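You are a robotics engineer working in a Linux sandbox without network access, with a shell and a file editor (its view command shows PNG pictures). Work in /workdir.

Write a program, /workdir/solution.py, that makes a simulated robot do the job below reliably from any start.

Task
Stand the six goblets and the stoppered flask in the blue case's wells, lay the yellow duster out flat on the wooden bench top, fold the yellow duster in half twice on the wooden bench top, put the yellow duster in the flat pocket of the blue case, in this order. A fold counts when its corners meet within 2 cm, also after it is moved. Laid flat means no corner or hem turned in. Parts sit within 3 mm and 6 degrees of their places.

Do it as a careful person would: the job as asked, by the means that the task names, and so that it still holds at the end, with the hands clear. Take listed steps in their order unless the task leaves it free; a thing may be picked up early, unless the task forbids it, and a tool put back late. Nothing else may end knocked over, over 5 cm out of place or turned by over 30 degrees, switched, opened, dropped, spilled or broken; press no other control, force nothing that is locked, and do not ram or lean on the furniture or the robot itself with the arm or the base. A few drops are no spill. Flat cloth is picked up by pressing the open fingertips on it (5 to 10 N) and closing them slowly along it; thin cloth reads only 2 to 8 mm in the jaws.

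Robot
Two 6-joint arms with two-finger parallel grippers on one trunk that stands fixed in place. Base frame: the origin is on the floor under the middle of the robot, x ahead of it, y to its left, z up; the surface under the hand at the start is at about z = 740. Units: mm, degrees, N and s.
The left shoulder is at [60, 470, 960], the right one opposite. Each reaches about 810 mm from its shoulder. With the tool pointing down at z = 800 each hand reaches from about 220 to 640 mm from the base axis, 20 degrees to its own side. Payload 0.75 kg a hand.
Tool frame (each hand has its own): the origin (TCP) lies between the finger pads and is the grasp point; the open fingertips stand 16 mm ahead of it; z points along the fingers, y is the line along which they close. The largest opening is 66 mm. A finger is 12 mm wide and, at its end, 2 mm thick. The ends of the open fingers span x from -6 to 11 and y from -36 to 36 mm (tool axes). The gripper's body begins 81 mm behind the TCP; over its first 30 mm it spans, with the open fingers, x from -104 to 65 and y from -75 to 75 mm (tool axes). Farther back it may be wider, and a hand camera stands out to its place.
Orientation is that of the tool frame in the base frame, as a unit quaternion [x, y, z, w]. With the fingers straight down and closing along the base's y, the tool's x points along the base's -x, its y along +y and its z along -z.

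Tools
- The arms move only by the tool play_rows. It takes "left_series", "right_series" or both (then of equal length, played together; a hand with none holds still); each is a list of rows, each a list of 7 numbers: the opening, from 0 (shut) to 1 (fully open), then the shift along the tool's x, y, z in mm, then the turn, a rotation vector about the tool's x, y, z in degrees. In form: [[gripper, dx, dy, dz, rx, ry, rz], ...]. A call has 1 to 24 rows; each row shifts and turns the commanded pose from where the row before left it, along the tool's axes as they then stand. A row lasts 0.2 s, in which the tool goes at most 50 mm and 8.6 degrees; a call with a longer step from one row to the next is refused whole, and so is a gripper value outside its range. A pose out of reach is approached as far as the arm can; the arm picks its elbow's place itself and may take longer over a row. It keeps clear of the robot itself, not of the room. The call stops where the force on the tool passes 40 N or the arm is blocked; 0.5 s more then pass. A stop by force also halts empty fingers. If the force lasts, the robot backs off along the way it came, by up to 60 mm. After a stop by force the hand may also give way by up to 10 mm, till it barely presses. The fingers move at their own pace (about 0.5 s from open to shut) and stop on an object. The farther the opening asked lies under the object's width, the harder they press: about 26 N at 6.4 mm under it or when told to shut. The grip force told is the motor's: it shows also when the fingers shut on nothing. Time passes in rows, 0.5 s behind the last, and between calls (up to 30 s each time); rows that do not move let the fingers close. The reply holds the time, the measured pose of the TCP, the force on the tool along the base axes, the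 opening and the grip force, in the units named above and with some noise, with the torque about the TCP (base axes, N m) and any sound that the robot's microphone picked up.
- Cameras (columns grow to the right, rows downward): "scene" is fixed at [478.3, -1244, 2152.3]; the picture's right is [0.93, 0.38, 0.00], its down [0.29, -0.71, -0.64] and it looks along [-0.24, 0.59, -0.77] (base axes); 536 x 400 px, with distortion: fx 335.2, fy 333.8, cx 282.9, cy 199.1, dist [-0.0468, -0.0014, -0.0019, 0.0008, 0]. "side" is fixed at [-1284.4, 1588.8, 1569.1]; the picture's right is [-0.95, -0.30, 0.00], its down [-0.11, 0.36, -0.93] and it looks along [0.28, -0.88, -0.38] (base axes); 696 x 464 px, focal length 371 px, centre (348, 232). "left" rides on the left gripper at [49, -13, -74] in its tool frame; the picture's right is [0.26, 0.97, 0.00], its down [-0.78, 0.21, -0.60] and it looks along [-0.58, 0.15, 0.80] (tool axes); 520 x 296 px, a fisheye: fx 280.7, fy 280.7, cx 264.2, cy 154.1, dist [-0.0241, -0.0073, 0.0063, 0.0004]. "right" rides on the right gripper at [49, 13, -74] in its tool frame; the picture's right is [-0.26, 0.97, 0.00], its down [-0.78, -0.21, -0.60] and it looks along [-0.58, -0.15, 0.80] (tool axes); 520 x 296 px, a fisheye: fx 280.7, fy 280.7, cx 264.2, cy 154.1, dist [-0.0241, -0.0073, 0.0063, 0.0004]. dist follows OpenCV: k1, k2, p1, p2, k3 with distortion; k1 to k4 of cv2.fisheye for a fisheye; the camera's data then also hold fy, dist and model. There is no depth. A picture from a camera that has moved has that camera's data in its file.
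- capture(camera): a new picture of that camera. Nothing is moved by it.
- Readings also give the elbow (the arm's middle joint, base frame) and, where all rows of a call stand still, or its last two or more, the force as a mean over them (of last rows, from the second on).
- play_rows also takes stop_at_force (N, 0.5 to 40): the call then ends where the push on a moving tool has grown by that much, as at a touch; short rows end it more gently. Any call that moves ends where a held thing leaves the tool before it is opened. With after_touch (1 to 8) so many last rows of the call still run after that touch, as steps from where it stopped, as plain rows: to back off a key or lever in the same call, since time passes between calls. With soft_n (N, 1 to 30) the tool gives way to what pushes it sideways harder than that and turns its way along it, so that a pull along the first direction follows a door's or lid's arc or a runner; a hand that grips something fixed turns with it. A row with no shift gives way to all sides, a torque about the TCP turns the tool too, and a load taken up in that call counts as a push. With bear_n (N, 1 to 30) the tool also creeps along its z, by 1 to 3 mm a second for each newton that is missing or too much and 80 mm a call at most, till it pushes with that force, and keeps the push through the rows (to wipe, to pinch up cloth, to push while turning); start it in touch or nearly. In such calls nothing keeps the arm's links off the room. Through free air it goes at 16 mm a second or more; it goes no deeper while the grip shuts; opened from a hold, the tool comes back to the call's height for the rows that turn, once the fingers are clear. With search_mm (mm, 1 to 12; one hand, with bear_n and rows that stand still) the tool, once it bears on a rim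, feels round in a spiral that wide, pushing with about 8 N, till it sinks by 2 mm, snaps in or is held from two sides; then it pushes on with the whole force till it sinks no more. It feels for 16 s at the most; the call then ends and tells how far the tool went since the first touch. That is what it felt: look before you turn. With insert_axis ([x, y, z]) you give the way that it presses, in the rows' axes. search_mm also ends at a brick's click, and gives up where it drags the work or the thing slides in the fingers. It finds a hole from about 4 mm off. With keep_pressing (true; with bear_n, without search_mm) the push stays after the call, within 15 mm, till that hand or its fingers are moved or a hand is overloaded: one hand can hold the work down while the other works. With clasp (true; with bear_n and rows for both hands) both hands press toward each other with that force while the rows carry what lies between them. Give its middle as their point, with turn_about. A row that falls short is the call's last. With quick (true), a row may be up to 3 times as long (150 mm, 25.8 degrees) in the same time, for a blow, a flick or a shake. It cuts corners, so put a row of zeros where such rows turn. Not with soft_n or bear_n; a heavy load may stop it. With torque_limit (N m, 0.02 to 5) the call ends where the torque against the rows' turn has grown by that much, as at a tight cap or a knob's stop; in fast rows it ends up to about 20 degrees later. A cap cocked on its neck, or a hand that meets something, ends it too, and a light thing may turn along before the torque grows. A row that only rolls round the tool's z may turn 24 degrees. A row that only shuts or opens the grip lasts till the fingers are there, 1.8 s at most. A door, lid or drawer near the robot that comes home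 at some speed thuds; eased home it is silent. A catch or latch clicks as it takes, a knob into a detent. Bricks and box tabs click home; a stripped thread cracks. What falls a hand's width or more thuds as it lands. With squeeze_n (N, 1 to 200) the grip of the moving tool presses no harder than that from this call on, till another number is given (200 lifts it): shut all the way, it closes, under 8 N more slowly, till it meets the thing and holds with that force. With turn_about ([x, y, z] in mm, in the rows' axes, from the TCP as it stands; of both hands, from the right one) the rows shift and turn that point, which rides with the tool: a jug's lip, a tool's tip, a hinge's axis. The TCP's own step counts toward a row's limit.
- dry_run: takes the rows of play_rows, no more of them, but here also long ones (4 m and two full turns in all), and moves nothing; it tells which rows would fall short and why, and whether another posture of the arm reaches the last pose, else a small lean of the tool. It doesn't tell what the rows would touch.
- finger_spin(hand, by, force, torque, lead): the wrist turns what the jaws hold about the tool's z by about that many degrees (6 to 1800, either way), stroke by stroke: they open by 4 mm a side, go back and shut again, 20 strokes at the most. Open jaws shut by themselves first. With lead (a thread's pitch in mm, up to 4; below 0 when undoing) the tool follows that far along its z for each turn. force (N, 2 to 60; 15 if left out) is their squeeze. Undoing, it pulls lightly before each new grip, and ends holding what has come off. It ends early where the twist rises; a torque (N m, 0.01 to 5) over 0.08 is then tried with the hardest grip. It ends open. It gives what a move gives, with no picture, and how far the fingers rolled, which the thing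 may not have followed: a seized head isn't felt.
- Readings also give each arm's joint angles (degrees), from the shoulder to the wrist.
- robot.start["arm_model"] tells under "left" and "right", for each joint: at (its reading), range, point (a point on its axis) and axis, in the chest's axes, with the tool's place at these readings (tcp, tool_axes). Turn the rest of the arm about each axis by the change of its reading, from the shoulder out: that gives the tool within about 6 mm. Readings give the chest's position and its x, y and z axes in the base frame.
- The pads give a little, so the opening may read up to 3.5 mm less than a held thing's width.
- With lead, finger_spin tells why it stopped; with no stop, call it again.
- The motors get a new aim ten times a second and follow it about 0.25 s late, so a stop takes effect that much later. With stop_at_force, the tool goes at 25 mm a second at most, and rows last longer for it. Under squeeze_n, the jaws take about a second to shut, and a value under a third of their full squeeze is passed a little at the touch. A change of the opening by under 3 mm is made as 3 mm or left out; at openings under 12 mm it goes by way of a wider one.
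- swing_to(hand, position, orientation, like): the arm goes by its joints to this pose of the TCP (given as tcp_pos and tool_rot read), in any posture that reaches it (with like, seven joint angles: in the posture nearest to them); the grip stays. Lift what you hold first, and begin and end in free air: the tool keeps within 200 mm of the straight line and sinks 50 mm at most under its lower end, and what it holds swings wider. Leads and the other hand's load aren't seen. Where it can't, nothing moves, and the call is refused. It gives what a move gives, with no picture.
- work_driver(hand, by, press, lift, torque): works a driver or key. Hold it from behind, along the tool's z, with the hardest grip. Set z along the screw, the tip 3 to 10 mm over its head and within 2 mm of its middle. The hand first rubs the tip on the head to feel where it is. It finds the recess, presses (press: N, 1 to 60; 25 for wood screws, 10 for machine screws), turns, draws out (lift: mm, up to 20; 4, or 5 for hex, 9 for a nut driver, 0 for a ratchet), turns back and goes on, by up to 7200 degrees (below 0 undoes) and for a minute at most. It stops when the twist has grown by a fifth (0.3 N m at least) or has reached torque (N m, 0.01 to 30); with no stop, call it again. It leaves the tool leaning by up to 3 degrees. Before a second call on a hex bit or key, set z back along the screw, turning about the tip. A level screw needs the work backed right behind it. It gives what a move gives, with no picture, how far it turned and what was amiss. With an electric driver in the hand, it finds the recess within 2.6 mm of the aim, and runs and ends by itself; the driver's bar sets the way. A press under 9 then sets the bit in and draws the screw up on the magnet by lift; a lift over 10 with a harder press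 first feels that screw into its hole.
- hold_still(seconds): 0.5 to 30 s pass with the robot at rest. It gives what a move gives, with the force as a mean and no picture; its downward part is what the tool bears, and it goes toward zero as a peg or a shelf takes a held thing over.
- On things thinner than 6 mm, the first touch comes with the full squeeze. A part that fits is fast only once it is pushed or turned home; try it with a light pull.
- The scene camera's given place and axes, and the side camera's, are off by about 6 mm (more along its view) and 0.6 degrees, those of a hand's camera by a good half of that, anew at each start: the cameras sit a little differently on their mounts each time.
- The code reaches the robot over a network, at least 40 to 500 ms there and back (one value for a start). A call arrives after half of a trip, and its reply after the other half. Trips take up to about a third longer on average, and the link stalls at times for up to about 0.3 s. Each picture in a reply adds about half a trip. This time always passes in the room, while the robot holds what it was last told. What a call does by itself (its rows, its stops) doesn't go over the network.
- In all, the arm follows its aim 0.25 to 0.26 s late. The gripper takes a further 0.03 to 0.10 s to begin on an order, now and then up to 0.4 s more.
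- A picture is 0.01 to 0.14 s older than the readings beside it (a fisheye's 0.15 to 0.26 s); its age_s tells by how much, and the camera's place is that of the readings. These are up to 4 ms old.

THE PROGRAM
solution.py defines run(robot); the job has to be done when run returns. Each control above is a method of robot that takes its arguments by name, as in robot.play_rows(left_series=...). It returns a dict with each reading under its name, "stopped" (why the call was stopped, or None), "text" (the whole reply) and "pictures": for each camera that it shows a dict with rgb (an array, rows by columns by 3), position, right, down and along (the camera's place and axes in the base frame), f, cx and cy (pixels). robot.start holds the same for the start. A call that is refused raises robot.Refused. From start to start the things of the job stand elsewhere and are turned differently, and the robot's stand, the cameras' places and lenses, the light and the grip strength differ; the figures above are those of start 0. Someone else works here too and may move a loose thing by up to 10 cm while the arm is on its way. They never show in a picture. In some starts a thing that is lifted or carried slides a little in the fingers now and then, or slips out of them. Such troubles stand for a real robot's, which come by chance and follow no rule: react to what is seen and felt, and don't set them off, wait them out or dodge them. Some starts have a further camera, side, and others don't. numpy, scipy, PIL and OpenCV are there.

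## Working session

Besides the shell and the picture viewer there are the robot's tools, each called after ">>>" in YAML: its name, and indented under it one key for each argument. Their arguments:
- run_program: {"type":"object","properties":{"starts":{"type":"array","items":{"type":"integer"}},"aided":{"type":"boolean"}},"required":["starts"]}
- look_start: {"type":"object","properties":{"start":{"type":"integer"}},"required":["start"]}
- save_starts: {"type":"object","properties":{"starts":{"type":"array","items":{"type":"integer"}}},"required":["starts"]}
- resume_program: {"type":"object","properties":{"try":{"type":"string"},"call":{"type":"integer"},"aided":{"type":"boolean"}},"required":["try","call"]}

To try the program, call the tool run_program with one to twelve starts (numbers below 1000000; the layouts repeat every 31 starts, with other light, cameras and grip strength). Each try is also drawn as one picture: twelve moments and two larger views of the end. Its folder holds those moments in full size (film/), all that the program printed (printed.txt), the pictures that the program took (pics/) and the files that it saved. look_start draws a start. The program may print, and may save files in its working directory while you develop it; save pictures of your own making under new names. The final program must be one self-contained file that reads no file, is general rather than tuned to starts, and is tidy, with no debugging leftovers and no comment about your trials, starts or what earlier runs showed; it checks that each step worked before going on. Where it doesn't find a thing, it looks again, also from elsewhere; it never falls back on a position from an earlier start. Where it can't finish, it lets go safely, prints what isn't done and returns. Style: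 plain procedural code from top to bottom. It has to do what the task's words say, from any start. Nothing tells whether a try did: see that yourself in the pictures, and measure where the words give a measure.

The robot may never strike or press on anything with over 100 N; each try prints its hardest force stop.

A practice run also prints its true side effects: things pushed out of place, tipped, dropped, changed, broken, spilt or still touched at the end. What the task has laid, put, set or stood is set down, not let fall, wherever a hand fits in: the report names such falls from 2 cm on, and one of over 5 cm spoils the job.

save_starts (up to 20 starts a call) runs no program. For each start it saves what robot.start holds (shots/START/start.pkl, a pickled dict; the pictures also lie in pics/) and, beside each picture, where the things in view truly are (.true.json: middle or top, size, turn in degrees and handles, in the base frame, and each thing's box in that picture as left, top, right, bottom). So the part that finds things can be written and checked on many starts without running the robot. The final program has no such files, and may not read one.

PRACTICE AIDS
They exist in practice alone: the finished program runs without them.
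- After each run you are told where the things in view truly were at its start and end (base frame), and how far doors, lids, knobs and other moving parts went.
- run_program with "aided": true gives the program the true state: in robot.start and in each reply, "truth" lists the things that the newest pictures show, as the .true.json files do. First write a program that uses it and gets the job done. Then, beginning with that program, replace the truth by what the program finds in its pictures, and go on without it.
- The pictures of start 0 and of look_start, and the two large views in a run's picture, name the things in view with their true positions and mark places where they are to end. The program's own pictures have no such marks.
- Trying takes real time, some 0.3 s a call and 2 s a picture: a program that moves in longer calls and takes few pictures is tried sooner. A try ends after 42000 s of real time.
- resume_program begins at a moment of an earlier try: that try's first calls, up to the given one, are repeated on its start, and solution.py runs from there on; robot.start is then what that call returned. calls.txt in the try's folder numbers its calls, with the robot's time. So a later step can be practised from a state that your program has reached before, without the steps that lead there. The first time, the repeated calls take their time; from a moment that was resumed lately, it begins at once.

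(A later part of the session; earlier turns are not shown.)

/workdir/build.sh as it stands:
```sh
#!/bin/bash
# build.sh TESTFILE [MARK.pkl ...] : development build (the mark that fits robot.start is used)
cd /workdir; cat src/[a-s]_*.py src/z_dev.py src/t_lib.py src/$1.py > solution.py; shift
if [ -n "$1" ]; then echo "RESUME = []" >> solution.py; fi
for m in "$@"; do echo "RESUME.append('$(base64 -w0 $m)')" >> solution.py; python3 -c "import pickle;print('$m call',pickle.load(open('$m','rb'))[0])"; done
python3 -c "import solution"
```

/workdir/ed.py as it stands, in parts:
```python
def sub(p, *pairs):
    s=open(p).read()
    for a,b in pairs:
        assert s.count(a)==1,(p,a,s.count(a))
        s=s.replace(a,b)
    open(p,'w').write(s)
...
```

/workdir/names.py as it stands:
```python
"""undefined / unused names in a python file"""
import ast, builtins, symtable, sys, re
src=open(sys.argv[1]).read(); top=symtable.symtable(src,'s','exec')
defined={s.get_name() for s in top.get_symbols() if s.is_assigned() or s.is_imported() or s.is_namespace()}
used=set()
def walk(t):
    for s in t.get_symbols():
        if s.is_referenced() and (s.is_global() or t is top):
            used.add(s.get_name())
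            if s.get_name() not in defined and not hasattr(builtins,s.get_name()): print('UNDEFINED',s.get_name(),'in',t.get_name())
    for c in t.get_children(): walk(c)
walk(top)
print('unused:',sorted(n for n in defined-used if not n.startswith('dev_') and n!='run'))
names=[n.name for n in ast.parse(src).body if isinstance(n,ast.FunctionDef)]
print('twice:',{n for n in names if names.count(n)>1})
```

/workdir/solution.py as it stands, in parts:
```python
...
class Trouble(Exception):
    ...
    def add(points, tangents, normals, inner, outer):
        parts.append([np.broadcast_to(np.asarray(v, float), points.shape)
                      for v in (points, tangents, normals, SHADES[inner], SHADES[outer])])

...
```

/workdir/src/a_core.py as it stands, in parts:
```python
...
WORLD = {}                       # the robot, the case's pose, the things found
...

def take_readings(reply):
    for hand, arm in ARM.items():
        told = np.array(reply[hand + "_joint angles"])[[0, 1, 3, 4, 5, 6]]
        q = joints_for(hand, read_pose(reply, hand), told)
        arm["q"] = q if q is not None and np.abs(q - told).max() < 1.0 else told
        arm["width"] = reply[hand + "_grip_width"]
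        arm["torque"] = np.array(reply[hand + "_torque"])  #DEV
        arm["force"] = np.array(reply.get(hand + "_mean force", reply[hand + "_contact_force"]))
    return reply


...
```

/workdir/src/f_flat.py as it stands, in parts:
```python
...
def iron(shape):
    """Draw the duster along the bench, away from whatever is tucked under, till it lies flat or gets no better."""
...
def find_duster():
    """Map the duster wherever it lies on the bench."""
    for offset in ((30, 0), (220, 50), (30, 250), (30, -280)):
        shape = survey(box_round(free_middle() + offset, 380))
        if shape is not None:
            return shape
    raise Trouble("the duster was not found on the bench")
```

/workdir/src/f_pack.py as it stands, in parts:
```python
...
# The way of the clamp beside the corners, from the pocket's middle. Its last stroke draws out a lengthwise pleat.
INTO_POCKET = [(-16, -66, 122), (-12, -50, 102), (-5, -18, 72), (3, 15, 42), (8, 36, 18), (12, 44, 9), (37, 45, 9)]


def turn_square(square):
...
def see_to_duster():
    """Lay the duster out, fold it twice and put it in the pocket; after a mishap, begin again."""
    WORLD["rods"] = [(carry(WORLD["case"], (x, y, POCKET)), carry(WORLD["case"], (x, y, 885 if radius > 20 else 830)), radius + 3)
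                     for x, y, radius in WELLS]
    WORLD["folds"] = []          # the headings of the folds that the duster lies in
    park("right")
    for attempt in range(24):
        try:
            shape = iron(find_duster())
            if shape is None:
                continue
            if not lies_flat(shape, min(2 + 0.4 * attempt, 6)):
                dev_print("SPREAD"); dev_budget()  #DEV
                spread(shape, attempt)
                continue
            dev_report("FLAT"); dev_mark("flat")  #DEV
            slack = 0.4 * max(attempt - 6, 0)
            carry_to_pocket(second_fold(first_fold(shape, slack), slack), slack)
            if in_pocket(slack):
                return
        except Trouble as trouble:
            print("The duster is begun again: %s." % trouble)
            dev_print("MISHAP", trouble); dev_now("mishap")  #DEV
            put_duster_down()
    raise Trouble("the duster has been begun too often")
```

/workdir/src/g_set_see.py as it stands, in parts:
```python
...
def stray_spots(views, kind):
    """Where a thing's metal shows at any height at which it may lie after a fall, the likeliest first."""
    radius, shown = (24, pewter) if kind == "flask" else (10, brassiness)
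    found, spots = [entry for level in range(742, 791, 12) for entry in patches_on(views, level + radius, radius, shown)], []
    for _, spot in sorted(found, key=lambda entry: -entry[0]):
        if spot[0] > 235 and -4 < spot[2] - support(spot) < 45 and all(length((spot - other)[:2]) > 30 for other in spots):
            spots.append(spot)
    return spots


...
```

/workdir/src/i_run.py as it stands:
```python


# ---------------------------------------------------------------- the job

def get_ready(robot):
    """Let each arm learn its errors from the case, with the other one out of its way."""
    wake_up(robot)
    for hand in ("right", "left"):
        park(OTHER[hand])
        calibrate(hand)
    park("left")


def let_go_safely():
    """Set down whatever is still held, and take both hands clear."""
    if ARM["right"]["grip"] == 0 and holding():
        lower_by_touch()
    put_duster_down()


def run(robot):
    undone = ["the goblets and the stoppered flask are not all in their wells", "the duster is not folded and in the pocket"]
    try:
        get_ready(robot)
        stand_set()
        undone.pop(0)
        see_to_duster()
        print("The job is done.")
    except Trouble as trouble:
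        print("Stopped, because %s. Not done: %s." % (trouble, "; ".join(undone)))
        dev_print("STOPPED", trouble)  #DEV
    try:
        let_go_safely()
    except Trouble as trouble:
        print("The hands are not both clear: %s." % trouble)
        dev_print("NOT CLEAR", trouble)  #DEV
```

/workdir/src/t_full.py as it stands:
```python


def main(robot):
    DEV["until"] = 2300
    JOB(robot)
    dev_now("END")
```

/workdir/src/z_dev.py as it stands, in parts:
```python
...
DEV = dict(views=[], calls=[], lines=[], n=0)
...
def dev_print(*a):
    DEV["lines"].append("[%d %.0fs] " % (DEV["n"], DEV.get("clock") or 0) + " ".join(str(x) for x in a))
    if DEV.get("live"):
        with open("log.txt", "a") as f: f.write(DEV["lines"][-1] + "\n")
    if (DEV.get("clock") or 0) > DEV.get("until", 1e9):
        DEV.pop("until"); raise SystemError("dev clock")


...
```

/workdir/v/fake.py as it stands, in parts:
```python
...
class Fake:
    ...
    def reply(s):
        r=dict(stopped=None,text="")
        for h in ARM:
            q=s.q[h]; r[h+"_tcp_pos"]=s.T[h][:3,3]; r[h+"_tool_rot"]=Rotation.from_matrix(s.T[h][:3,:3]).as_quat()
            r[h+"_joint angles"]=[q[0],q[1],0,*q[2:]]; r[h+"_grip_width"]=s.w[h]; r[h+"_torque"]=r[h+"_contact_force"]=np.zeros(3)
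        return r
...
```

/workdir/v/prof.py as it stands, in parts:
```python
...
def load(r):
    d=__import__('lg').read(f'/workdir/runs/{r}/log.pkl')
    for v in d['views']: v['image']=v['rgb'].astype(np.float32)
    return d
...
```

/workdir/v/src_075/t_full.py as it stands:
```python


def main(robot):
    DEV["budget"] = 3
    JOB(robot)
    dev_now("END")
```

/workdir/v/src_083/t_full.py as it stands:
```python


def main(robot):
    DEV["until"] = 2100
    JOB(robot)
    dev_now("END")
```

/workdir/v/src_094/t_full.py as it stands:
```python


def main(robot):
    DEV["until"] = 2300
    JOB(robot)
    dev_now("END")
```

```bash
cd /workdir && cat > /tmp/e1.py <<'EOF'
from ed import sub
sub("src/g_set_see.py",
    ('''    radius, shown = (24, pewter) if kind == "flask" else (10, brassiness)
''', '''    radius, shown, near, far = (24, pewter, 255, 690) if kind == "flask" else (10, brassiness, 235, 900)
'''),
    ("if spot[0] > 235 and -4 <", "if near < spot[0] < far and -4 <"))
sub("src/a_core.py",
    ('''def take_readings(reply):
''', '''def take_readings(reply):
    WORLD["clock"] = reply["clock"]
'''))
sub("src/f_pack.py",
    ('''    for attempt in range(24):
        try:
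            shape = iron(find_duster())
''', '''    for attempt in range(24):
        if WORLD["clock"] > PATIENCE:
            break
        try:
            shape = iron(find_duster())
'''),
    ('''(12, 44, 9), (37, 45, 9)]
''', '''(12, 44, 9), (37, 45, 9)]
PATIENCE = 9000.0                # seconds after which the duster is not begun again
'''))
sub("src/i_run.py",
    ('''        dev_print("STOPPED", trouble)  #DEV
''', '''        dev_print("STOPPED", trouble)  #DEV
    except (ArithmeticError, LookupError, TypeError, ValueError, cv2.error, robot.Refused) as error:
        print("Stopped by something unforeseen (%r). Not done: %s." % (error, "; ".join(undone)))
        dev_print("STOPPED", traceback.format_exc())  #DEV
'''))
EOF
PYTHONPATH=. python3 /tmp/e1.py && sed -n 110,196p src/z_dev.py | cut -c1-220 && grep -n "take_readings" src/[a-s]_*.py && python3 - <<'EOF'
import pickle,glob
s=pickle.load(open(sorted(glob.glob('/workdir/shots/*/start.pkl'))[0],'rb')); print(s.keys())
EOF
```

```text
def dev_scene():
    WORLD["robot"].capture(camera="scene")


def dev_save():
    for v in DEV["views"]:
        for k in [k for k, x in v.items() if isinstance(x, np.ndarray) and x.size > 20000]:
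            del v[k]
    pickle.dump(dict(views=[dict(v) for v in DEV["views"]], calls=DEV["calls"], arm=ARM, world={k: v for k, v in WORLD.items() if k != "robot"},
                     extra=DEV.get("extra"), shown=DEV.get("shown")), open("log.pkl", "wb"))
    open("log.txt", "w").write("\n".join(DEV["lines"]) + "\n")


JOB = run


def run(robot):
    t = time.time(); DEV["live"] = True
    try:
        main(Spy(robot))
    except Exception:
        dev_print(" | ".join(l.strip() for l in traceback.format_exc().splitlines() if "File" in l or ":" in l[:25])[-330:]); print(traceback.format_exc()[-80:])
    dev_print("real time", round(time.time() - t), "MB", resource.getrusage(0).ru_maxrss // 1000, "cpu", round(time.process_time()))
    dev_save()


def dev_draw(shape, flat, views, truth=None, centre=None):
    c = np.rint(centre if centre is not None else (shape["middle"] if shape else np.array([450, 250])))
    G = level_grid(c[0] - 200, c[0] + 200, c[1] - 200, c[1] + 200, BENCH + 1, 1.0)[::-1, ::-1]
    im = np.zeros((400, 400, 3), np.float32); done = np.zeros((400, 400), bool)
    for v in views:
        px = project(v, G); ok = sample((~ARM[v["hand"]]["fingers"]).astype(np.float32), px) > 0.99
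        im[ok & ~done] = sample(v["image"], px)[ok & ~done]; done |= ok
    im = im.astype(np.uint8).copy()
    P = lambda p: (int(round(c[1] + 199 - p[1])), int(round(c[0] + 199 - p[0])))
    if shape:
        for p, d in zip(shape["outline"][::3], shape["doubtful"][::3]): cv2.circle(im, P(p), 0, (255, 0, 0) if d else (0, 0, 255), -1)
    if truth is not None:
        for i, p in enumerate(truth):
            cv2.circle(im, P(p), 4, (0, 160, 0) if p[2] < 745 else (255, 0, 0), 1); cv2.putText(im, str(i), (P(p)[0] + 4, P(p)[1] - 4), 0, 0.4, (0, 110, 0), 1)
    return im


def dev_shape(shape, flat, tag="map", centre=None):
    views = [v for v in DEV["views"][DEV.get("mapped", 0):] if not v.get("board") and v["width"] > 60 and v["T"][2, 3] > 950][-5:] if tag == "map" else DEV["views"][-1:]
    DEV["mapped"] = len(DEV["views"])
    t = dev_truth("yellow duster")
    v = DEV["views"][-1]; v["tag"] = tag; v["group"] = [w["id"] for w in views]
    DEV.setdefault("shown", {})[v["id"]] = cv2.imencode(".jpg", dev_draw(shape, flat, views, dev_cloth() if t and "true_case" in WORLD else None, centre))[1]
    dev_print(tag, "view", v["id"], "n", len(views), "area", shape and shape["area"], "open", t and t[0]["lies_open"])


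def dev_press(T, aim):
    arm = ARM["right"]
    dev_print("press", gap(tool("right"), T).round(1), "F", arm["force"], arm["width"])


def dev_folded(tag, shape, frame=None):
    if shape is None: return dev_print(tag, "no shape")
    frame = frame_of(shape) if frame is None else frame
    c = dev_cloth(); t = dev_truth("yellow duster")[0] if c is not None else None
    text = ""
    if c is not None:
        d = {(i, j): length(c[i] - c[j]) for i in range(4) for j in range(i)}
        text = "open %.2f corners %s" % (t["lies_open"], c.round().astype(int).tolist())
        text += " APART %s" % sorted(round(v) for v in d.values() if v < 100)
    dev_print(tag, "area", round(shape["area"]), "sides", sides_of(frame).round().astype(int).tolist(), "dents", dents_of(shape, frame).round().astype(int).tolist(), text)


def dev_hems(hand, inward, reaches):
    c = dev_cloth() if dev_truth("yellow duster") else None
    text = ""
    if c is not None:
        f = toward(heading(inward) + 90 * SIDE[hand])[:2]; d = c[:, :2] - tip_of(hand)[:2]
        own = np.argsort(d @ inward)[:2]; text = "true %s along %s" % (np.sort(d[own] @ f).round(1), (d[own] @ inward)[np.argsort(d[own] @ f)].round())
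    dev_print("hems", hand, "view", len(DEV["views"]) - 1, np.round(reaches, 1), text, "tilt", round(stance(tool(hand))[4]))


def dev_budget():
    DEV["mishaps"] = DEV.get("mishaps", 0) + 1
    if DEV["mishaps"] > DEV.get("budget", 99): raise SystemError("dev budget")


def yaw_of(hand):
    return heading(tool(hand)[:2, 1]) - 90
src/a_core.py:256:def take_readings(reply):
src/a_core.py:271:    take_readings(robot.start)
src/a_core.py:343:            reply = take_readings(WORLD["robot"].play_rows(**parts, **options))
src/a_core.py:403:        take_readings(WORLD["robot"].swing_to(
dict_keys(['stopped', 'text', 'clock', 'left_tcp_pos', 'left_tool_rot', 'left_contact_force', 'left_torque', 'left_grip_width', 'left_finger_force', 'left_joint angles', 'left_elbow', 'right_tcp_pos', 'right_tool_rot', 'right_contact_force', 'right_torque', 'right_grip_width', 'right_finger_force', 'right_joint angles', 'right_elbow', 'chest position', 'chest axes', 'pictures', 'arm_model'])
```

```bash
cd /workdir && python3 - <<'EOF'
import pickle
L=pickle.load(open('runs/094_start84/log.pkl','rb'))
seen=set()
for n,name,k,text,tr in L['calls']:
    if name not in seen:
        seen.add(name); print(name, repr(text[:80]))
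EOF
sed -i 's/2300/2700/' src/t_full.py && ./build.sh t_full && python3 names.py solution.py; cp -r src v/src_099
```

```text
swing_to 'clock: 0.8\nleft_tcp_pos: [324.7, 138.1, 1001.3]\nleft_tool_rot: [0.002, 1.0, 0.00'
play_rows 'clock: 3.0\nleft_tcp_pos: [300.5, 427.4, 1008.2]\nleft_tool_rot: [0.001, 1.0, 0.0,'
capture 'taken'
unused: ['gripper_body']
twice: {'run'}
```

>>> run_program:
  starts: [124,125,126,127,129,130,132,133,135,136,139,145]
  aided: true

```text
start 124: the program ran to its end; ended at 2702 s after 1290 calls; force stops 0; side effects: duster is still touched; picture: runs/099_start124/film.png
truly, at the start (base frame, mm): small goblet middle [298.0, -294.0, 782.0], turned -166.0 degrees; small goblet middle [320.0, -360.0, 782.0], turned -90.0 degrees; small goblet middle [403.0, -401.0, 782.0], turned -44.0 degrees; small goblet middle [371.0, -333.0, 782.0], turned 104.0 degrees; small goblet middle [476.0, -309.0, 782.0], turned 21.0 degrees; small goblet middle [460.0, -360.0, 782.0], turned -90.0 degrees; engraved flask middle [555.0, -275.0, 805.0], turned -90.0 degrees; flask stopper middle [586.0, -402.0, 771.0], turned -147.0 degrees; yellow duster middle [487.0, 283.0, 756.0], its own corners [[417.0, 275.0, 741.0], [419.0, 335.0, 764.0], [610.0, 336.0, 741.0], [460.0, 209.0, 745.0]], 25% lying open; wooden bench top top [630.0, 10.0, 740.0], turned 90.0 degrees; flat pocket of the blue case top [384.0, -117.0, 756.0], turned 90.0 degrees; goblet set board middle [445.0, -210.0, 753.0], turned -90.0 degrees; blue presentation case middle [445.0, -117.0, 767.0], turned -90.0 degrees
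truly, at the end (base frame, mm): small goblet middle [559.0, -194.0, 798.0], turned -167.0 degrees; small goblet middle [500.0, -98.0, 798.0], turned -43.0 degrees; small goblet middle [501.0, -50.0, 798.0], turned -9.0 degrees; small goblet middle [502.0, -193.0, 798.0], turned 151.0 degrees; small goblet middle [500.0, -145.0, 798.0], turned -79.0 degrees; small goblet middle [558.0, -50.0, 798.0], turned -100.0 degrees; engraved flask middle [559.0, -121.0, 821.0], turned -108.0 degrees; flask stopper middle [560.0, -121.0, 883.0], turned -99.0 degrees; yellow duster middle [435.0, 239.0, 742.0], its own corners [[512.0, 65.0, 750.0], [610.0, 310.0, 741.0], [362.0, 417.0, 741.0], [279.0, 169.0, 741.0]], 96% lying open; wooden bench top top [630.0, 10.0, 740.0], turned 90.0 degrees; flat pocket of the blue case top [380.0, -122.0, 756.0], turned 90.0 degrees; goblet set board middle [445.0, -210.0, 753.0], turned -90.0 degrees; blue presentation case middle [441.0, -122.0, 767.0], turned -90.0 degrees; label feeder middle [636.0, 380.0, 519.0], turned -90.0 degrees
The duster is begun again: no two neighbouring corners were found.
The duster is begun again: the hands could not be brought level.
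The duster is begun again: its halves came out unequal.
The duster is begun again: the corners do not meet after the first fold.
The duster is begun again: its halves came out unequal.
k")
                      ^^^^^^^^^^^^^^^^^^^^^^^^^^^^^^
SystemError: dev clock

start 125: the program ran to its end; ended at 1090 s after 536 calls; force stops 0; side effects: none; picture: runs/099_start125/film.png
truly, at the start (base frame, mm): small goblet middle [306.0, -279.0, 782.0], turned 85.0 degrees; small goblet middle [332.0, -335.0, 782.0], turned 36.0 degrees; small goblet middle [401.0, -325.0, 782.0], turned -32.0 degrees; small goblet middle [515.0, -308.0, 782.0], turned -166.0 degrees; small goblet middle [401.0, -255.0, 782.0], turned -5.0 degrees; small goblet middle [467.0, -230.0, 782.0], turned 77.0 degrees; engraved flask middle [555.0, -225.0, 805.0], turned -90.0 degrees; flask stopper middle [560.0, -310.0, 773.0], turned -90.0 degrees; yellow duster middle [497.0, 329.0, 756.0], its own corners [[417.0, 279.0, 741.0], [420.0, 354.0, 750.0], [600.0, 387.0, 741.0], [507.0, 237.0, 747.0]], 28% lying open; wooden bench top top [630.0, 60.0, 740.0], turned 90.0 degrees; flat pocket of the blue case top [384.0, -67.0, 756.0], turned 90.0 degrees; goblet set board middle [445.0, -160.0, 753.0], turned -90.0 degrees; blue presentation case middle [445.0, -67.0, 767.0], turned -90.0 degrees
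truly, at the end (base frame, mm): small goblet middle [505.0, -92.0, 798.0], turned 85.0 degrees; small goblet middle [504.0, -140.0, 798.0], turned 12.0 degrees; small goblet middle [505.0, -44.0, 798.0], turned -32.0 degrees; small goblet middle [505.0, 3.0, 798.0], turned -105.0 degrees; small goblet middle [562.0, -140.0, 798.0], turned -5.0 degrees; small goblet middle [563.0, 3.0, 798.0], turned 15.0 degrees; engraved flask middle [563.0, -69.0, 821.0], turned -77.0 degrees; flask stopper middle [562.0, -69.0, 883.0], turned -103.0 degrees; yellow duster middle [379.0, -57.0, 760.0], its own corners [[451.0, -6.0, 761.0], [454.0, -3.0, 759.0], [454.0, -4.0, 758.0], [452.0, -6.0, 757.0]], 26% lying open; wooden bench top top [630.0, 60.0, 740.0], turned 90.0 degrees; flat pocket of the blue case top [384.0, -67.0, 756.0], turned 89.0 degrees; goblet set board middle [445.0, -160.0, 753.0], turned -90.0 degrees
The job is done.

start 126: the program ran to its end; ended at 1153 s after 640 calls; force stops 0; side effects: none; picture: runs/099_start126/film.png
truly, at the start (base frame, mm): small goblet middle [305.0, -217.0, 782.0], turned -112.0 degrees; small goblet middle [479.0, -200.0, 782.0], turned -168.0 degrees; small goblet middle [372.0, -164.0, 782.0], turned -90.0 degrees; small goblet middle [386.0, -233.0, 782.0], turned 71.0 degrees; small goblet middle [505.0, -263.0, 782.0], turned -132.0 degrees; small goblet middle [431.0, -289.0, 782.0], turned -109.0 degrees; engraved flask middle [569.0, -190.0, 805.0], turned -136.0 degrees; flask stopper middle [563.0, -327.0, 751.0], turned -158.0 degrees; yellow duster middle [533.0, 387.0, 755.0], its own corners [[471.0, 319.0, 741.0], [438.0, 377.0, 758.0], [609.0, 474.0, 741.0], [569.0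, 309.0, 748.0]], 31% lying open; wooden bench top top [630.0, 110.0, 740.0], turned 90.0 degrees; flat pocket of the blue case top [385.0, -17.0, 756.0], turned 90.0 degrees; goblet set board middle [445.0, -110.0, 753.0], turned -90.0 degrees; blue presentation case middle [445.0, -17.0, 767.0], turned -90.0 degrees
truly, at the end (base frame, mm): small goblet middle [503.0, -90.0, 798.0], turned -149.0 degrees; small goblet middle [562.0, 54.0, 798.0], turned -60.0 degrees; small goblet middle [504.0, 54.0, 798.0], turned 5.0 degrees; small goblet middle [503.0, -43.0, 798.0], turned 95.0 degrees; small goblet middle [503.0, 5.0, 798.0], turned -60.0 degrees; small goblet middle [561.0, -90.0, 798.0], turned -61.0 degrees; engraved flask middle [561.0, -19.0, 821.0], turned -125.0 degrees; flask stopper middle [560.0, -19.0, 884.0], turned -160.0 degrees; yellow duster middle [386.0, -6.0, 762.0], its own corners [[453.0, 54.0, 759.0], [451.0, 51.0, 757.0], [447.0, 54.0, 761.0], [447.0, 53.0, 760.0]], 23% lying open; wooden bench top top [630.0, 110.0, 740.0], turned 90.0 degrees; flat pocket of the blue case top [383.0, -18.0, 756.0], turned 90.0 degrees; goblet set board middle [445.0, -110.0, 753.0], turned -90.0 degrees
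truly, parts that move: brown carton back bottom flap turns from 90 (shut) to 0 (open) degrees: 0 at the start, 0 to 0 on the way, 0 at the end; brown carton back wall turns from 90 (shut) to 0 (open) degrees: 178 at the start, 178 to 178 on the way, 178 at the end; brown carton front bottom flap turns from 90 (shut) to 0 (open) degrees: 0 at the start, 0 to 0 on the way, 0 at the end; brown carton left bottom flap turns from 90 (shut) to 0 (open) degrees: 0 at the start, 0 to 0 on the way, 0 at the end; brown carton left wall turns from 90 (shut) to 0 (open) degrees: 2 at the start, 2 to 2 on the way, 2 at the end
The job is done.

start 127: the program ran to its end; ended at 663 s after 354 calls; force stops 0; side effects: none; picture: runs/099_start127/film.png
truly, at the start (base frame, mm): small goblet middle [522.0, -309.0, 782.0], turned 81.0 degrees; small goblet middle [310.0, -241.0, 782.0], turned -147.0 degrees; small goblet middle [375.0, -161.0, 782.0], turned -26.0 degrees; small goblet middle [423.0, -244.0, 782.0], turned -159.0 degrees; small goblet middle [484.0, -172.0, 782.0], turned -30.0 degrees; small goblet middle [450.0, -302.0, 782.0], turned -76.0 degrees; engraved flask middle [555.0, -175.0, 805.0], turned -90.0 degrees; flask stopper middle [511.0, -257.0, 771.0], turned 36.0 degrees; yellow duster middle [518.0, 335.0, 757.0], its own corners [[425.0, 293.0, 741.0], [437.0, 372.0, 741.0], [604.0, 340.0, 741.0], [515.0, 242.0, 741.0]], 29% lying open; wooden bench top top [630.0, 110.0, 740.0], turned 90.0 degrees; flat pocket of the blue case top [384.0, -17.0, 756.0], turned 90.0 degrees; goblet set board middle [445.0, -110.0, 753.0], turned -90.0 degrees; blue presentation case middle [445.0, -17.0, 767.0], turned -90.0 degrees
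truly, at the end (base frame, mm): small goblet middle [501.0, 2.0, 798.0], turned 153.0 degrees; small goblet middle [501.0, -93.0, 798.0], turned -108.0 degrees; small goblet middle [501.0, 50.0, 798.0], turned -76.0 degrees; small goblet middle [558.0, -94.0, 798.0], turned 164.0 degrees; small goblet middle [559.0, 51.0, 798.0], turned 78.0 degrees; small goblet middle [501.0, -45.0, 798.0], turned -40.0 degrees; engraved flask middle [650.0, -193.0, 764.0], turned -115.0 degrees; flask stopper middle [511.0, -257.0, 771.0], turned 36.0 degrees; yellow duster middle [518.0, 335.0, 757.0], its own corners [[425.0, 293.0, 741.0], [437.0, 372.0, 741.0], [604.0, 340.0, 741.0], [515.0, 242.0, 741.0]], 29% lying open; wooden bench top top [630.0, 110.0, 740.0], turned 90.0 degrees; flat pocket of the blue case top [381.0, -21.0, 756.0], turned 90.0 degrees; goblet set board middle [445.0, -110.0, 753.0], turned -90.0 degrees
Stopped, because not all of the goblets, the flask and its stopper could be found and reached. Not done: the goblets and the stoppered flask are not all in their wells; the duster is not folded and in the pocket.

start 129: the program ran to its end; ended at 1058 s after 506 calls; force stops 0; side effects: none; picture: runs/099_start129/film.png
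truly, at the start (base frame, mm): small goblet middle [320.0, -175.0, 782.0], turned -90.0 degrees; small goblet middle [544.0, -304.0, 782.0], turned 91.0 degrees; small goblet middle [402.0, -183.0, 782.0], turned 148.0 degrees; small goblet middle [356.0, -273.0, 782.0], turned -117.0 degrees; small goblet middle [473.0, -201.0, 782.0], turned 78.0 degrees; small goblet middle [460.0, -260.0, 782.0], turned -90.0 degrees; engraved flask middle [555.0, -175.0, 805.0], turned -90.0 degrees; flask stopper middle [523.0, -251.0, 771.0], turned -90.0 degrees; yellow duster middle [471.0, 350.0, 756.0], its own corners [[368.0, 333.0, 741.0], [399.0, 370.0, 766.0], [571.0, 409.0, 741.0], [481.0, 261.0, 741.0]], 28% lying open; wooden bench top top [630.0, 110.0, 740.0], turned 90.0 degrees; flat pocket of the blue case top [384.0, -17.0, 756.0], turned 90.0 degrees; goblet set board middle [445.0, -110.0, 753.0], turned -90.0 degrees; blue presentation case middle [445.0, -17.0, 767.0], turned -90.0 degrees
truly, at the end (base frame, mm): small goblet middle [501.0, -91.0, 798.0], turned -126.0 degrees; small goblet middle [502.0, 5.0, 798.0], turned 103.0 degrees; small goblet middle [561.0, 53.0, 798.0], turned -80.0 degrees; small goblet middle [502.0, -42.0, 798.0], turned -141.0 degrees; small goblet middle [504.0, 54.0, 798.0], turned 53.0 degrees; small goblet middle [559.0, -91.0, 798.0], turned -78.0 degrees; engraved flask middle [560.0, -20.0, 821.0], turned -79.0 degrees; flask stopper middle [559.0, -20.0, 882.0], turned 173.0 degrees; yellow duster middle [392.0, -13.0, 764.0], its own corners [[452.0, 49.0, 758.0], [449.0, 48.0, 759.0], [455.0, 52.0, 759.0], [446.0, 50.0, 761.0]], 22% lying open; wooden bench top top [630.0, 110.0, 740.0], turned 90.0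 degrees; flat pocket of the blue case top [382.0, -17.0, 756.0], turned 89.0 degrees; goblet set board middle [445.0, -110.0, 753.0], turned -90.0 degrees
The job is done.

start 130: the program ran to its end; ended at 2710 s after 1195 calls; force stops 0; side effects: none; picture: runs/099_start130/film.png
truly, at the start (base frame, mm): small goblet middle [305.0, -215.0, 782.0], turned 35.0 degrees; small goblet middle [434.0, -258.0, 782.0], turned 167.0 degrees; small goblet middle [382.0, -232.0, 782.0], turned -2.0 degrees; small goblet middle [370.0, -295.0, 782.0], turned 82.0 degrees; small goblet middle [491.0, -251.0, 782.0], turned -58.0 degrees; small goblet middle [464.0, -328.0, 782.0], turned 11.0 degrees; engraved flask middle [555.0, -225.0, 805.0], turned -90.0 degrees; flask stopper middle [519.0, -349.0, 771.0], turned 167.0 degrees; yellow duster middle [562.0, 275.0, 756.0], its own corners [[466.0, 251.0, 741.0], [500.0, 303.0, 767.0], [662.0, 293.0, 741.0], [559.0, 191.0, 741.0]], 26% lying open; wooden bench top top [630.0, 60.0, 740.0], turned 90.0 degrees; flat pocket of the blue case top [384.0, -67.0, 756.0], turned 90.0 degrees; goblet set board middle [445.0, -160.0, 753.0], turned -90.0 degrees; blue presentation case middle [445.0, -67.0, 767.0], turned -90.0 degrees
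truly, at the end (base frame, mm): small goblet middle [501.0, -95.0, 798.0], turned 59.0 degrees; small goblet middle [500.0, 1.0, 798.0], turned -134.0 degrees; small goblet middle [501.0, -143.0, 798.0], turned -8.0 degrees; small goblet middle [558.0, -142.0, 798.0], turned 94.0 degrees; small goblet middle [558.0, 1.0, 798.0], turned 3.0 degrees; small goblet middle [500.0, -46.0, 798.0], turned 47.0 degrees; engraved flask middle [558.0, -71.0, 821.0], turned -75.0 degrees; flask stopper middle [558.0, -71.0, 883.0], turned -144.0 degrees; yellow duster middle [370.0, 540.0, 742.0], its own corners [[433.0, 400.0, 743.0], [437.0, 673.0, 735.0], [435.0, 670.0, 730.0], [427.0, 400.0, 741.0]], 50% lying open; wooden bench top top [630.0, 60.0, 740.0], turned 90.0 degrees; flat pocket of the blue case top [379.0, -71.0, 756.0], turned 90.0 degrees; goblet set board middle [445.0, -160.0, 753.0], turned -90.0 degrees
The duster is begun again: the folded duster could not be slid to the bench's end.
The duster is begun again: its halves came out unequal.
k")
                      ^^^^^^^^^^^^^^^^^^^^^^^^^^^^^^
SystemError: dev clock

start 132: the program ran to its end; ended at 1115 s after 565 calls; force stops 0; side effects: none; picture: runs/099_start132/film.png
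truly, at the start (base frame, mm): small goblet middle [339.0, -281.0, 782.0], turned -104.0 degrees; small goblet middle [439.0, -267.0, 782.0], turned 98.0 degrees; small goblet middle [390.0, -225.0, 782.0], turned -90.0 degrees; small goblet middle [380.0, -353.0, 782.0], turned 66.0 degrees; small goblet middle [535.0, -351.0, 782.0], turned 87.0 degrees; small goblet middle [459.0, -333.0, 782.0], turned -134.0 degrees; engraved flask middle [583.0, -266.0, 805.0], turned -72.0 degrees; flask stopper middle [513.0, -280.0, 771.0], turned -83.0 degrees; yellow duster middle [564.0, 308.0, 757.0], its own corners [[491.0, 228.0, 741.0], [487.0, 311.0, 756.0], [638.0, 367.0, 741.0], [566.0, 220.0, 742.0]], 30% lying open; wooden bench top top [630.0, 60.0, 740.0], turned 90.0 degrees; flat pocket of the blue case top [385.0, -67.0, 756.0], turned 90.0 degrees; goblet set board middle [445.0, -160.0, 753.0], turned -90.0 degrees; blue presentation case middle [445.0, -67.0, 767.0], turned -90.0 degrees; goblet set leaflet middle [778.0, -160.0, 873.0], turned -91.0 degrees
truly, at the end (base frame, mm): small goblet middle [502.0, -94.0, 798.0], turned -68.0 degrees; small goblet middle [502.0, -45.0, 798.0], turned 135.0 degrees; small goblet middle [561.0, 3.0, 798.0], turned 18.0 degrees; small goblet middle [502.0, -141.0, 798.0], turned 162.0 degrees; small goblet middle [502.0, 3.0, 798.0], turned 101.0 degrees; small goblet middle [559.0, -141.0, 798.0], turned -122.0 degrees; engraved flask middle [560.0, -70.0, 821.0], turned -25.0 degrees; flask stopper middle [560.0, -70.0, 882.0], turned -37.0 degrees; yellow duster middle [390.0, -64.0, 764.0], its own corners [[454.0, 0.0, 758.0], [447.0, -1.0, 757.0], [448.0, -6.0, 762.0], [451.0, -5.0, 759.0]],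 22% lying open; wooden bench top top [630.0, 60.0, 740.0], turned 90.0 degrees; flat pocket of the blue case top [381.0, -69.0, 756.0], turned 90.0 degrees; goblet set board middle [445.0, -160.0, 753.0], turned -90.0 degrees
The job is done.

start 133: the program ran to its end; ended at 1385 s after 695 calls; force stops 0; side effects: none; picture: runs/099_start133/film.png
truly, at the start (base frame, mm): small goblet middle [324.0, -156.0, 782.0], turned 138.0 degrees; small goblet middle [320.0, -260.0, 782.0], turned -90.0 degrees; small goblet middle [405.0, -156.0, 782.0], turned -37.0 degrees; small goblet middle [401.0, -240.0, 782.0], turned -93.0 degrees; small goblet middle [475.0, -166.0, 782.0], turned 5.0 degrees; small goblet middle [460.0, -260.0, 782.0], turned -90.0 degrees; engraved flask middle [555.0, -175.0, 805.0], turned -90.0 degrees; flask stopper middle [559.0, -229.0, 771.0], turned 105.0 degrees; yellow duster middle [578.0, 420.0, 755.0], its own corners [[518.0, 352.0, 741.0], [495.0, 411.0, 768.0], [646.0, 511.0, 741.0], [614.0, 341.0, 752.0]], 28% lying open; wooden bench top top [630.0, 110.0, 740.0], turned 90.0 degrees; flat pocket of the blue case top [384.0, -17.0, 756.0], turned 90.0 degrees; goblet set board middle [445.0, -110.0, 753.0], turned -90.0 degrees; blue presentation case middle [445.0, -17.0, 767.0], turned -90.0 degrees
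truly, at the end (base frame, mm): small goblet middle [503.0, -43.0, 798.0], turned 137.0 degrees; small goblet middle [503.0, -91.0, 798.0], turned -127.0 degrees; small goblet middle [562.0, 52.0, 798.0], turned 83.0 degrees; small goblet middle [561.0, -92.0, 798.0], turned -129.0 degrees; small goblet middle [504.0, 53.0, 798.0], turned 102.0 degrees; small goblet middle [504.0, 5.0, 798.0], turned -18.0 degrees; engraved flask middle [561.0, -20.0, 821.0], turned -89.0 degrees; yellow duster middle [426.0, 313.0, 742.0], its own corners [[580.0, 433.0, 743.0], [308.0, 461.0, 741.0], [276.0, 193.0, 741.0], [542.0, 165.0, 741.0]], 97% lying open; wooden bench top top [630.0, 110.0, 740.0], turned 90.0 degrees; flat pocket of the blue case top [383.0, -19.0, 756.0], turned 90.0 degrees; goblet set board middle [445.0, -110.0, 753.0], turned -90.0 degrees
The duster is begun again: the right hand cannot reach the bench beside the case.
The duster is begun again: the right hand cannot reach the bench beside the case.
The duster is begun again: the right hand cannot reach the bench beside the case.
The duster is begun again: the right hand cannot reach the bench beside the case.
The duster is begun again: the right hand cannot reach the bench beside the case.
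The duster is begun again: the right hand cannot reach the bench beside the case.
The duster is begun again: the right hand cannot reach the bench beside the case.
The duster is begun again: the right hand cannot reach the bench beside the case.
The duster is begun again: the right hand cannot reach the bench beside the case.
The duster is begun again: the right hand cannot reach the bench beside the case.
The duster is begun again: the right hand cannot reach the bench beside the case.
The duster is begun again: the right hand cannot reach the bench beside the case.
The duster is begun again: the right hand cannot reach the bench beside the case.
The duster is begun again: the right hand cannot reach the bench beside the case.
The duster is begun again: the right hand cannot reach the bench beside the case.
The duster is begun again: the right hand cannot reach the bench beside the case.
The duster is begun again: the right hand cannot reach the bench beside the case.
The duster is begun again: the right hand cannot reach the bench beside the case.
The duster is begun again: the right hand cannot reach the bench beside the case.
The duster is begun again: the right hand cannot reach the bench beside the case.
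The duster is begun again: the right hand cannot reach the bench beside the case.
The duster is begun again: the right hand cannot reach the bench beside the case.
Stopped, because the duster has been begun too often. Not done: the duster is not folded and in the pocket.

start 135: the program ran to its end; ended at 1341 s after 614 calls; force stops 0; side effects: none; picture: runs/099_start135/film.png
truly, at the start (base frame, mm): small goblet middle [369.0, -166.0, 782.0], turned 38.0 degrees; small goblet middle [308.0, -244.0, 782.0], turned -18.0 degrees; small goblet middle [430.0, -171.0, 782.0], turned -21.0 degrees; small goblet middle [376.0, -237.0, 782.0], turned -35.0 degrees; small goblet middle [446.0, -283.0, 782.0], turned 16.0 degrees; small goblet middle [453.0, -224.0, 782.0], turned -4.0 degrees; engraved flask middle [535.0, -197.0, 805.0], turned 179.0 degrees; flask stopper middle [560.0, -303.0, 771.0], turned 22.0 degrees; yellow duster middle [557.0, 317.0, 754.0], its own corners [[506.0, 251.0, 741.0], [473.0, 311.0, 758.0], [634.0, 384.0, 741.0], [582.0, 237.0, 741.0]], 27% lying open; wooden bench top top [630.0, 110.0, 740.0], turned 90.0 degrees; flat pocket of the blue case top [385.0, -17.0, 756.0], turned 90.0 degrees; goblet set board middle [445.0, -110.0, 753.0], turned -90.0 degrees; blue presentation case middle [445.0, -17.0, 767.0], turned -90.0 degrees
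truly, at the end (base frame, mm): small goblet middle [503.0, 5.0, 798.0], turned 13.0 degrees; small goblet middle [502.0, -90.0, 798.0], turned 54.0 degrees; small goblet middle [504.0, 54.0, 798.0], turned 51.0 degrees; small goblet middle [504.0, -43.0, 798.0], turned -15.0 degrees; small goblet middle [560.0, -91.0, 798.0], turned 27.0 degrees; small goblet middle [562.0, 53.0, 798.0], turned 116.0 degrees; engraved flask middle [561.0, -20.0, 821.0], turned -167.0 degrees; flask stopper middle [560.0, -20.0, 883.0], turned -2.0 degrees; yellow duster middle [392.0, -9.0, 765.0], its own corners [[448.0, 54.0, 760.0], [450.0, 52.0, 759.0], [453.0, 55.0, 758.0], [447.0, 52.0, 757.0]], 20% lying open; wooden bench top top [630.0, 110.0, 740.0], turned 90.0 degrees; flat pocket of the blue case top [383.0, -18.0, 756.0], turned 90.0 degrees; goblet set board middle [445.0, -110.0, 753.0], turned -90.0 degrees
The job is done.

start 136: the program ran to its end; ended at 997 s after 459 calls; force stops 0; side effects: none; picture: runs/099_start136/film.png
truly, at the start (base frame, mm): small goblet middle [320.0, -225.0, 782.0], turned -90.0 degrees; small goblet middle [314.0, -284.0, 782.0], turned -177.0 degrees; small goblet middle [374.0, -218.0, 782.0], turned 35.0 degrees; small goblet middle [392.0, -348.0, 782.0], turned 82.0 degrees; small goblet middle [484.0, -228.0, 782.0], turned -36.0 degrees; small goblet middle [466.0, -341.0, 782.0], turned -54.0 degrees; engraved flask middle [555.0, -225.0, 805.0], turned -90.0 degrees; yellow duster middle [558.0, 341.0, 758.0], its own corners [[478.0, 286.0, 741.0], [483.0, 362.0, 757.0], [650.0, 388.0, 741.0], [559.0, 255.0, 746.0]], 25% lying open; wooden bench top top [630.0, 60.0, 740.0],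 turned 90.0 degrees; flat pocket of the blue case top [385.0, -67.0, 756.0], turned 90.0 degrees; goblet set board middle [445.0, -160.0, 753.0], turned -90.0 degrees; blue presentation case middle [445.0, -67.0, 767.0], turned -90.0 degrees
truly, at the end (base frame, mm): small goblet middle [558.0, -142.0, 798.0], turned -102.0 degrees; small goblet middle [500.0, -94.0, 798.0], turned -142.0 degrees; small goblet middle [500.0, 2.0, 798.0], turned 95.0 degrees; small goblet middle [500.0, -142.0, 798.0], turned 70.0 degrees; small goblet middle [558.0, 2.0, 798.0], turned 24.0 degrees; small goblet middle [500.0, -46.0, 798.0], turned -6.0 degrees; engraved flask middle [558.0, -70.0, 821.0], turned -77.0 degrees; flask stopper middle [558.0, -70.0, 882.0], turned -87.0 degrees; yellow duster middle [383.0, -62.0, 763.0], its own corners [[446.0, -5.0, 758.0], [439.0, -3.0, 759.0], [454.0, -2.0, 760.0], [443.0, -2.0, 761.0]], 24% lying open; wooden bench top top [630.0, 60.0, 740.0], turned 90.0 degrees; flat pocket of the blue case top [379.0, -70.0, 756.0], turned 90.0 degrees; goblet set board middle [445.0, -160.0, 753.0], turned -90.0 degrees
The job is done.

start 139: the program ran to its end; ended at 1300 s after 606 calls; force stops 0; side effects: none; picture: runs/099_start139/film.png
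truly, at the start (base frame, mm): small goblet middle [320.0, -225.0, 782.0], turned -90.0 degrees; small goblet middle [307.0, -334.0, 782.0], turned 110.0 degrees; small goblet middle [385.0, -349.0, 782.0], turned -12.0 degrees; small goblet middle [390.0, -290.0, 782.0], turned 108.0 degrees; small goblet middle [460.0, -225.0, 782.0], turned -90.0 degrees; small goblet middle [491.0, -297.0, 782.0], turned -100.0 degrees; engraved flask middle [570.0, -255.0, 805.0], turned -171.0 degrees; flask stopper middle [411.0, -242.0, 771.0], turned -89.0 degrees; yellow duster middle [502.0, 283.0, 756.0], its own corners [[404.0, 268.0, 741.0], [422.0, 329.0, 762.0], [608.0, 297.0, 741.0], [502.0, 189.0, 745.0]], 30% lying open; wooden bench top top [630.0, 60.0, 740.0], turned 90.0 degrees; flat pocket of the blue case top [385.0, -67.0, 756.0], turned 90.0 degrees; goblet set board middle [445.0, -160.0, 753.0], turned -90.0 degrees; blue presentation case middle [445.0, -67.0, 767.0], turned -90.0 degrees; goblet set leaflet middle [780.0, -151.0, 873.0], turned -96.0 degrees
truly, at the end (base frame, mm): small goblet middle [558.0, -143.0, 798.0], turned -102.0 degrees; small goblet middle [500.0, -143.0, 798.0], turned 158.0 degrees; small goblet middle [501.0, -95.0, 798.0], turned 36.0 degrees; small goblet middle [501.0, -46.0, 798.0], turned 120.0 degrees; small goblet middle [560.0, 1.0, 798.0], turned -139.0 degrees; small goblet middle [502.0, 2.0, 798.0], turned -112.0 degrees; engraved flask middle [559.0, -71.0, 821.0], turned -160.0 degrees; flask stopper middle [559.0, -72.0, 883.0], turned -42.0 degrees; yellow duster middle [388.0, -65.0, 763.0], its own corners [[449.0, -10.0, 761.0], [450.0, -8.0, 760.0], [456.0, -6.0, 758.0], [453.0, -7.0, 758.0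]], 23% lying open; wooden bench top top [630.0, 60.0, 740.0], turned 90.0 degrees; flat pocket of the blue case top [380.0, -70.0, 756.0], turned 90.0 degrees; goblet set board middle [445.0, -160.0, 753.0], turned -90.0 degrees
The job is done.

start 145: the program ran to its end; ended at 2707 s after 1346 calls; force stops 0; side effects: duster is still touched; picture: runs/099_start145/film.png
truly, at the start (base frame, mm): small goblet middle [302.0, -167.0, 782.0], turned 94.0 degrees; small goblet middle [319.0, -225.0, 782.0], turned -11.0 degrees; small goblet middle [388.0, -154.0, 782.0], turned 66.0 degrees; small goblet middle [390.0, -260.0, 782.0], turned -90.0 degrees; small goblet middle [583.0, -307.0, 782.0], turned -63.0 degrees; small goblet middle [497.0, -281.0, 782.0], turned 28.0 degrees; engraved flask middle [555.0, -175.0, 805.0], turned -90.0 degrees; yellow duster middle [498.0, 394.0, 755.0], its own corners [[391.0, 423.0, 741.0], [434.0, 452.0, 762.0], [612.0, 403.0, 741.0], [464.0, 329.0, 744.0]], 29% lying open; wooden bench top top [630.0, 110.0, 740.0], turned 90.0 degrees; flat pocket of the blue case top [384.0, -17.0, 756.0], turned 90.0 degrees; blue presentation case middle [445.0, -17.0, 767.0], turned -90.0 degrees
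truly, at the end (base frame, mm): small goblet middle [501.0, -46.0, 798.0], turned 82.0 degrees; small goblet middle [500.0, -93.0, 798.0], turned -60.0 degrees; small goblet middle [559.0, 51.0, 798.0], turned -162.0 degrees; small goblet middle [558.0, -93.0, 798.0], turned -42.0 degrees; small goblet middle [501.0, 51.0, 798.0], turned -76.0 degrees; small goblet middle [500.0, 2.0, 798.0], turned 28.0 degrees; engraved flask middle [558.0, -22.0, 821.0], turned -88.0 degrees; flask stopper middle [557.0, -22.0, 882.0], turned 93.0 degrees; yellow duster middle [393.0, 69.0, 1291.0], its own corners [[385.0, 108.0, 1419.0], [356.0, 103.0, 1220.0], [377.0, 37.0, 1122.0], [318.0, 102.0, 1266.0]], 13% lying open; wooden bench top top [630.0, 110.0, 740.0], turned 90.0 degrees; flat pocket of the blue case top [380.0, -21.0, 756.0], turned 90.0 degrees; blue presentation case middle [440.0, -21.0, 767.0], turned -90.0 degrees; goblet set board middle [445.0, -110.0, 753.0], turned -90.0 degrees
truly, parts that move: brown carton left bottom flap turns from 90 (shut) to 0 (open) degrees: 0 at the start, 0 to 0 on the way, 0 at the end
The duster is begun again: its halves came out unequal.
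The duster is begun again: the corners do not meet after the first fold.
The duster is begun again: the corners do not meet after the first fold.
The duster is begun again: the corners do not meet after the second fold.
The duster is begun again: the corners do not meet after the first fold.
k")
                      ^^^^^^^^^^^^^^^^^^^^^^^^^^^^^^
SystemError: dev clock
```

```bash
cd /workdir; cat dg.sh lq.sh; for s in 124 125 126 127 129 130 132 133 135 136 139 145; do tail -1 runs/099_start$s/log.txt; done
```

```text
#!/bin/bash
# dg.sh RUN : digest
for r in /workdir/runs/$1*; do echo "== ${r##*/}"; grep -h "SET DONE\|SPREAD\|MISHAP\|FLAT\|TENT\|FOLD\|PACKED\|STOPPED\|NOT CLEAR\|real time\|File\|trouble\|over the edge" $r/log.txt | sed 's/\.0\b//g; s/, /,/g; s/np.float64//g; s/corners \[\[.*\]\] //; s/ {}//; s/area [0-9]* //' | cut -c1-150; done
#!/bin/bash
# lq.sh RUN : terse log of the set phase
grep -v "place \|goblet \[.*\] \[\|flask \[\|travel at\|\] case [0-9]\|resting\|stray\|\] *at \[\| side \|plan -inf\|MARK" /workdir/runs/$1/log.txt | sed 's/array//g; s/  */ /g; s/\[ /[/g; s/\. /  /g; s/\.\]/]/g; s/\.,/,/g; s/  */ /g' | cut -c1-${2:-130}
[1290 2702s] real time 5329 MB 229 cpu 201
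[536 1090s] real time 2226 MB 215 cpu 60
[640 1152s] real time 2454 MB 211 cpu 85
[354 663s] real time 1091 MB 160 cpu 201
[506 1057s] real time 2169 MB 219 cpu 90
[1195 2709s] real time 5017 MB 221 cpu 172
[565 1115s] real time 2275 MB 211 cpu 95
[695 1385s] real time 2428 MB 224 cpu 71
[614 1340s] real time 2494 MB 217 cpu 72
[459 996s] real time 2107 MB 209 cpu 58
[606 1300s] real time 2436 MB 213 cpu 65
[1346 2706s] real time 5090 MB 225 cpu 113
```

```bash
cd /workdir && grep -n "flask\|STOPPED\|MARK\|trouble\|stopped" runs/099_start127/log.txt | sed -n '/set6/,$p' | cut -c1-210 | head -70
```

```text
238:[168 267s] MARK set6 call 168
239:[168 267s] plan 21.5 ['flask', (array([ 550., -180.,  859.]), 48, 30), (array([555., -27., 875.]), 36, 30)]
241:[171 271s] take flask [-1.5 -0.   0.6  0.  -0.1  0. ] 0.74
245:[175 278s] stopped: stopped in row 5 (right hand): the held thing left the tool; the commanded pose is now the measured one
263:[187 295s] MARK set7 call 187
284:[207 322s]   stray flask [ 612. -179.  766.] (array([ 627., -157.,  769.]), 89, 67) 0.22
285:[207 322s]   stray flask [ 651. -199.  766.] (array([ 650., -198.,  769.]), 111, -29) 0.2
286:[207 322s]   stray flask [268. -23. 766.] (array([264., -12., 775.]), 86, 76) 0.05
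293:[216 354s]   stray flask [ 620. -173.  769.] (array([ 637., -156.,  766.]), 88, 60) 0.15
300:[225 367s]   stray flask [ 636. -190.  776.] (array([ 643., -198.,  770.]), 111, -29) 0.32
301:[226 370s] MARK set8 call 226
331:[246 406s]   stray flask [ 612. -179.  766.] (array([ 614., -177.,  765.]), 92, 90) 0.21
332:[246 406s]   stray flask [268. -25. 766.] (array([270., -33., 776.]), 90, -89) 0.04
333:[246 406s]   stray flask [ 651. -201.  766.] (array([ 651., -200.,  769.]), 111, -29) 0.19
340:[255 439s]   stray flask [ 614. -194.  766.] (array([ 636., -206.,  768.]), 109, -40) 0.22
347:[264 452s]   stray flask [ 637. -192.  776.] (array([ 645., -196.,  771.]), 112, -31) 0.29
348:[265 455s] MARK set9 call 265
370:[285 482s]   stray flask [ 612. -177.  766.] (array([ 631., -153.,  767.]), 95, 59) 0.23
371:[285 482s]   stray flask [266. -23. 766.] (array([268.,  -6., 772.]), 91, 85) 0.05
372:[285 482s]   stray flask [ 651. -197.  766.] (array([ 650., -198.,  770.]), 111, -30) 0.19
373:[285 482s]   stray flask [ 547. -263.  766.] False 0.0
374:[286 510s] MARK set10 call 286
395:[306 536s]   stray flask [ 612. -179.  766.] (array([ 627., -155.,  770.]), 87, 68) 0.21
396:[306 536s]   stray flask [268. -25. 766.] (array([268.,  -6., 772.]), 90, 85) 0.04
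397:[306 536s]   stray flask [ 651. -199.  766.] (array([ 653., -199.,  765.]), 91, -27) 0.17
398:[306 536s]   stray flask [ 547. -263.  766.] False 0.0
399:[307 564s] MARK set11 call 307
420:[327 590s]   stray flask [ 612. -179.  766.] (array([ 614., -177.,  765.]), 95, 87) 0.2
421:[327 590s]   stray flask [ 653. -203.  766.] (array([ 658., -202.,  765.]), 93, -24) 0.14
422:[327 590s]   stray flask [268. -27. 766.] (array([268.,  -4., 770.]), 85, 84) 0.06
423:[328 608s] MARK set12 call 328
447:[348 635s]   stray flask [ 612. -179.  766.] (array([ 627., -156.,  768.]), 89, 67) 0.2
448:[348 635s]   stray flask [ 651. -199.  766.] (array([ 650., -198.,  769.]), 111, -30) 0.19
449:[348 635s]   stray flask [266. -23. 766.] (array([255.,   4., 776.]), 89, 93) 0.07
450:[349 658s] MARK set13 call 349
451:[349 658s] STOPPED not all of the goblets, the flask and its stopper could be found and reached
```

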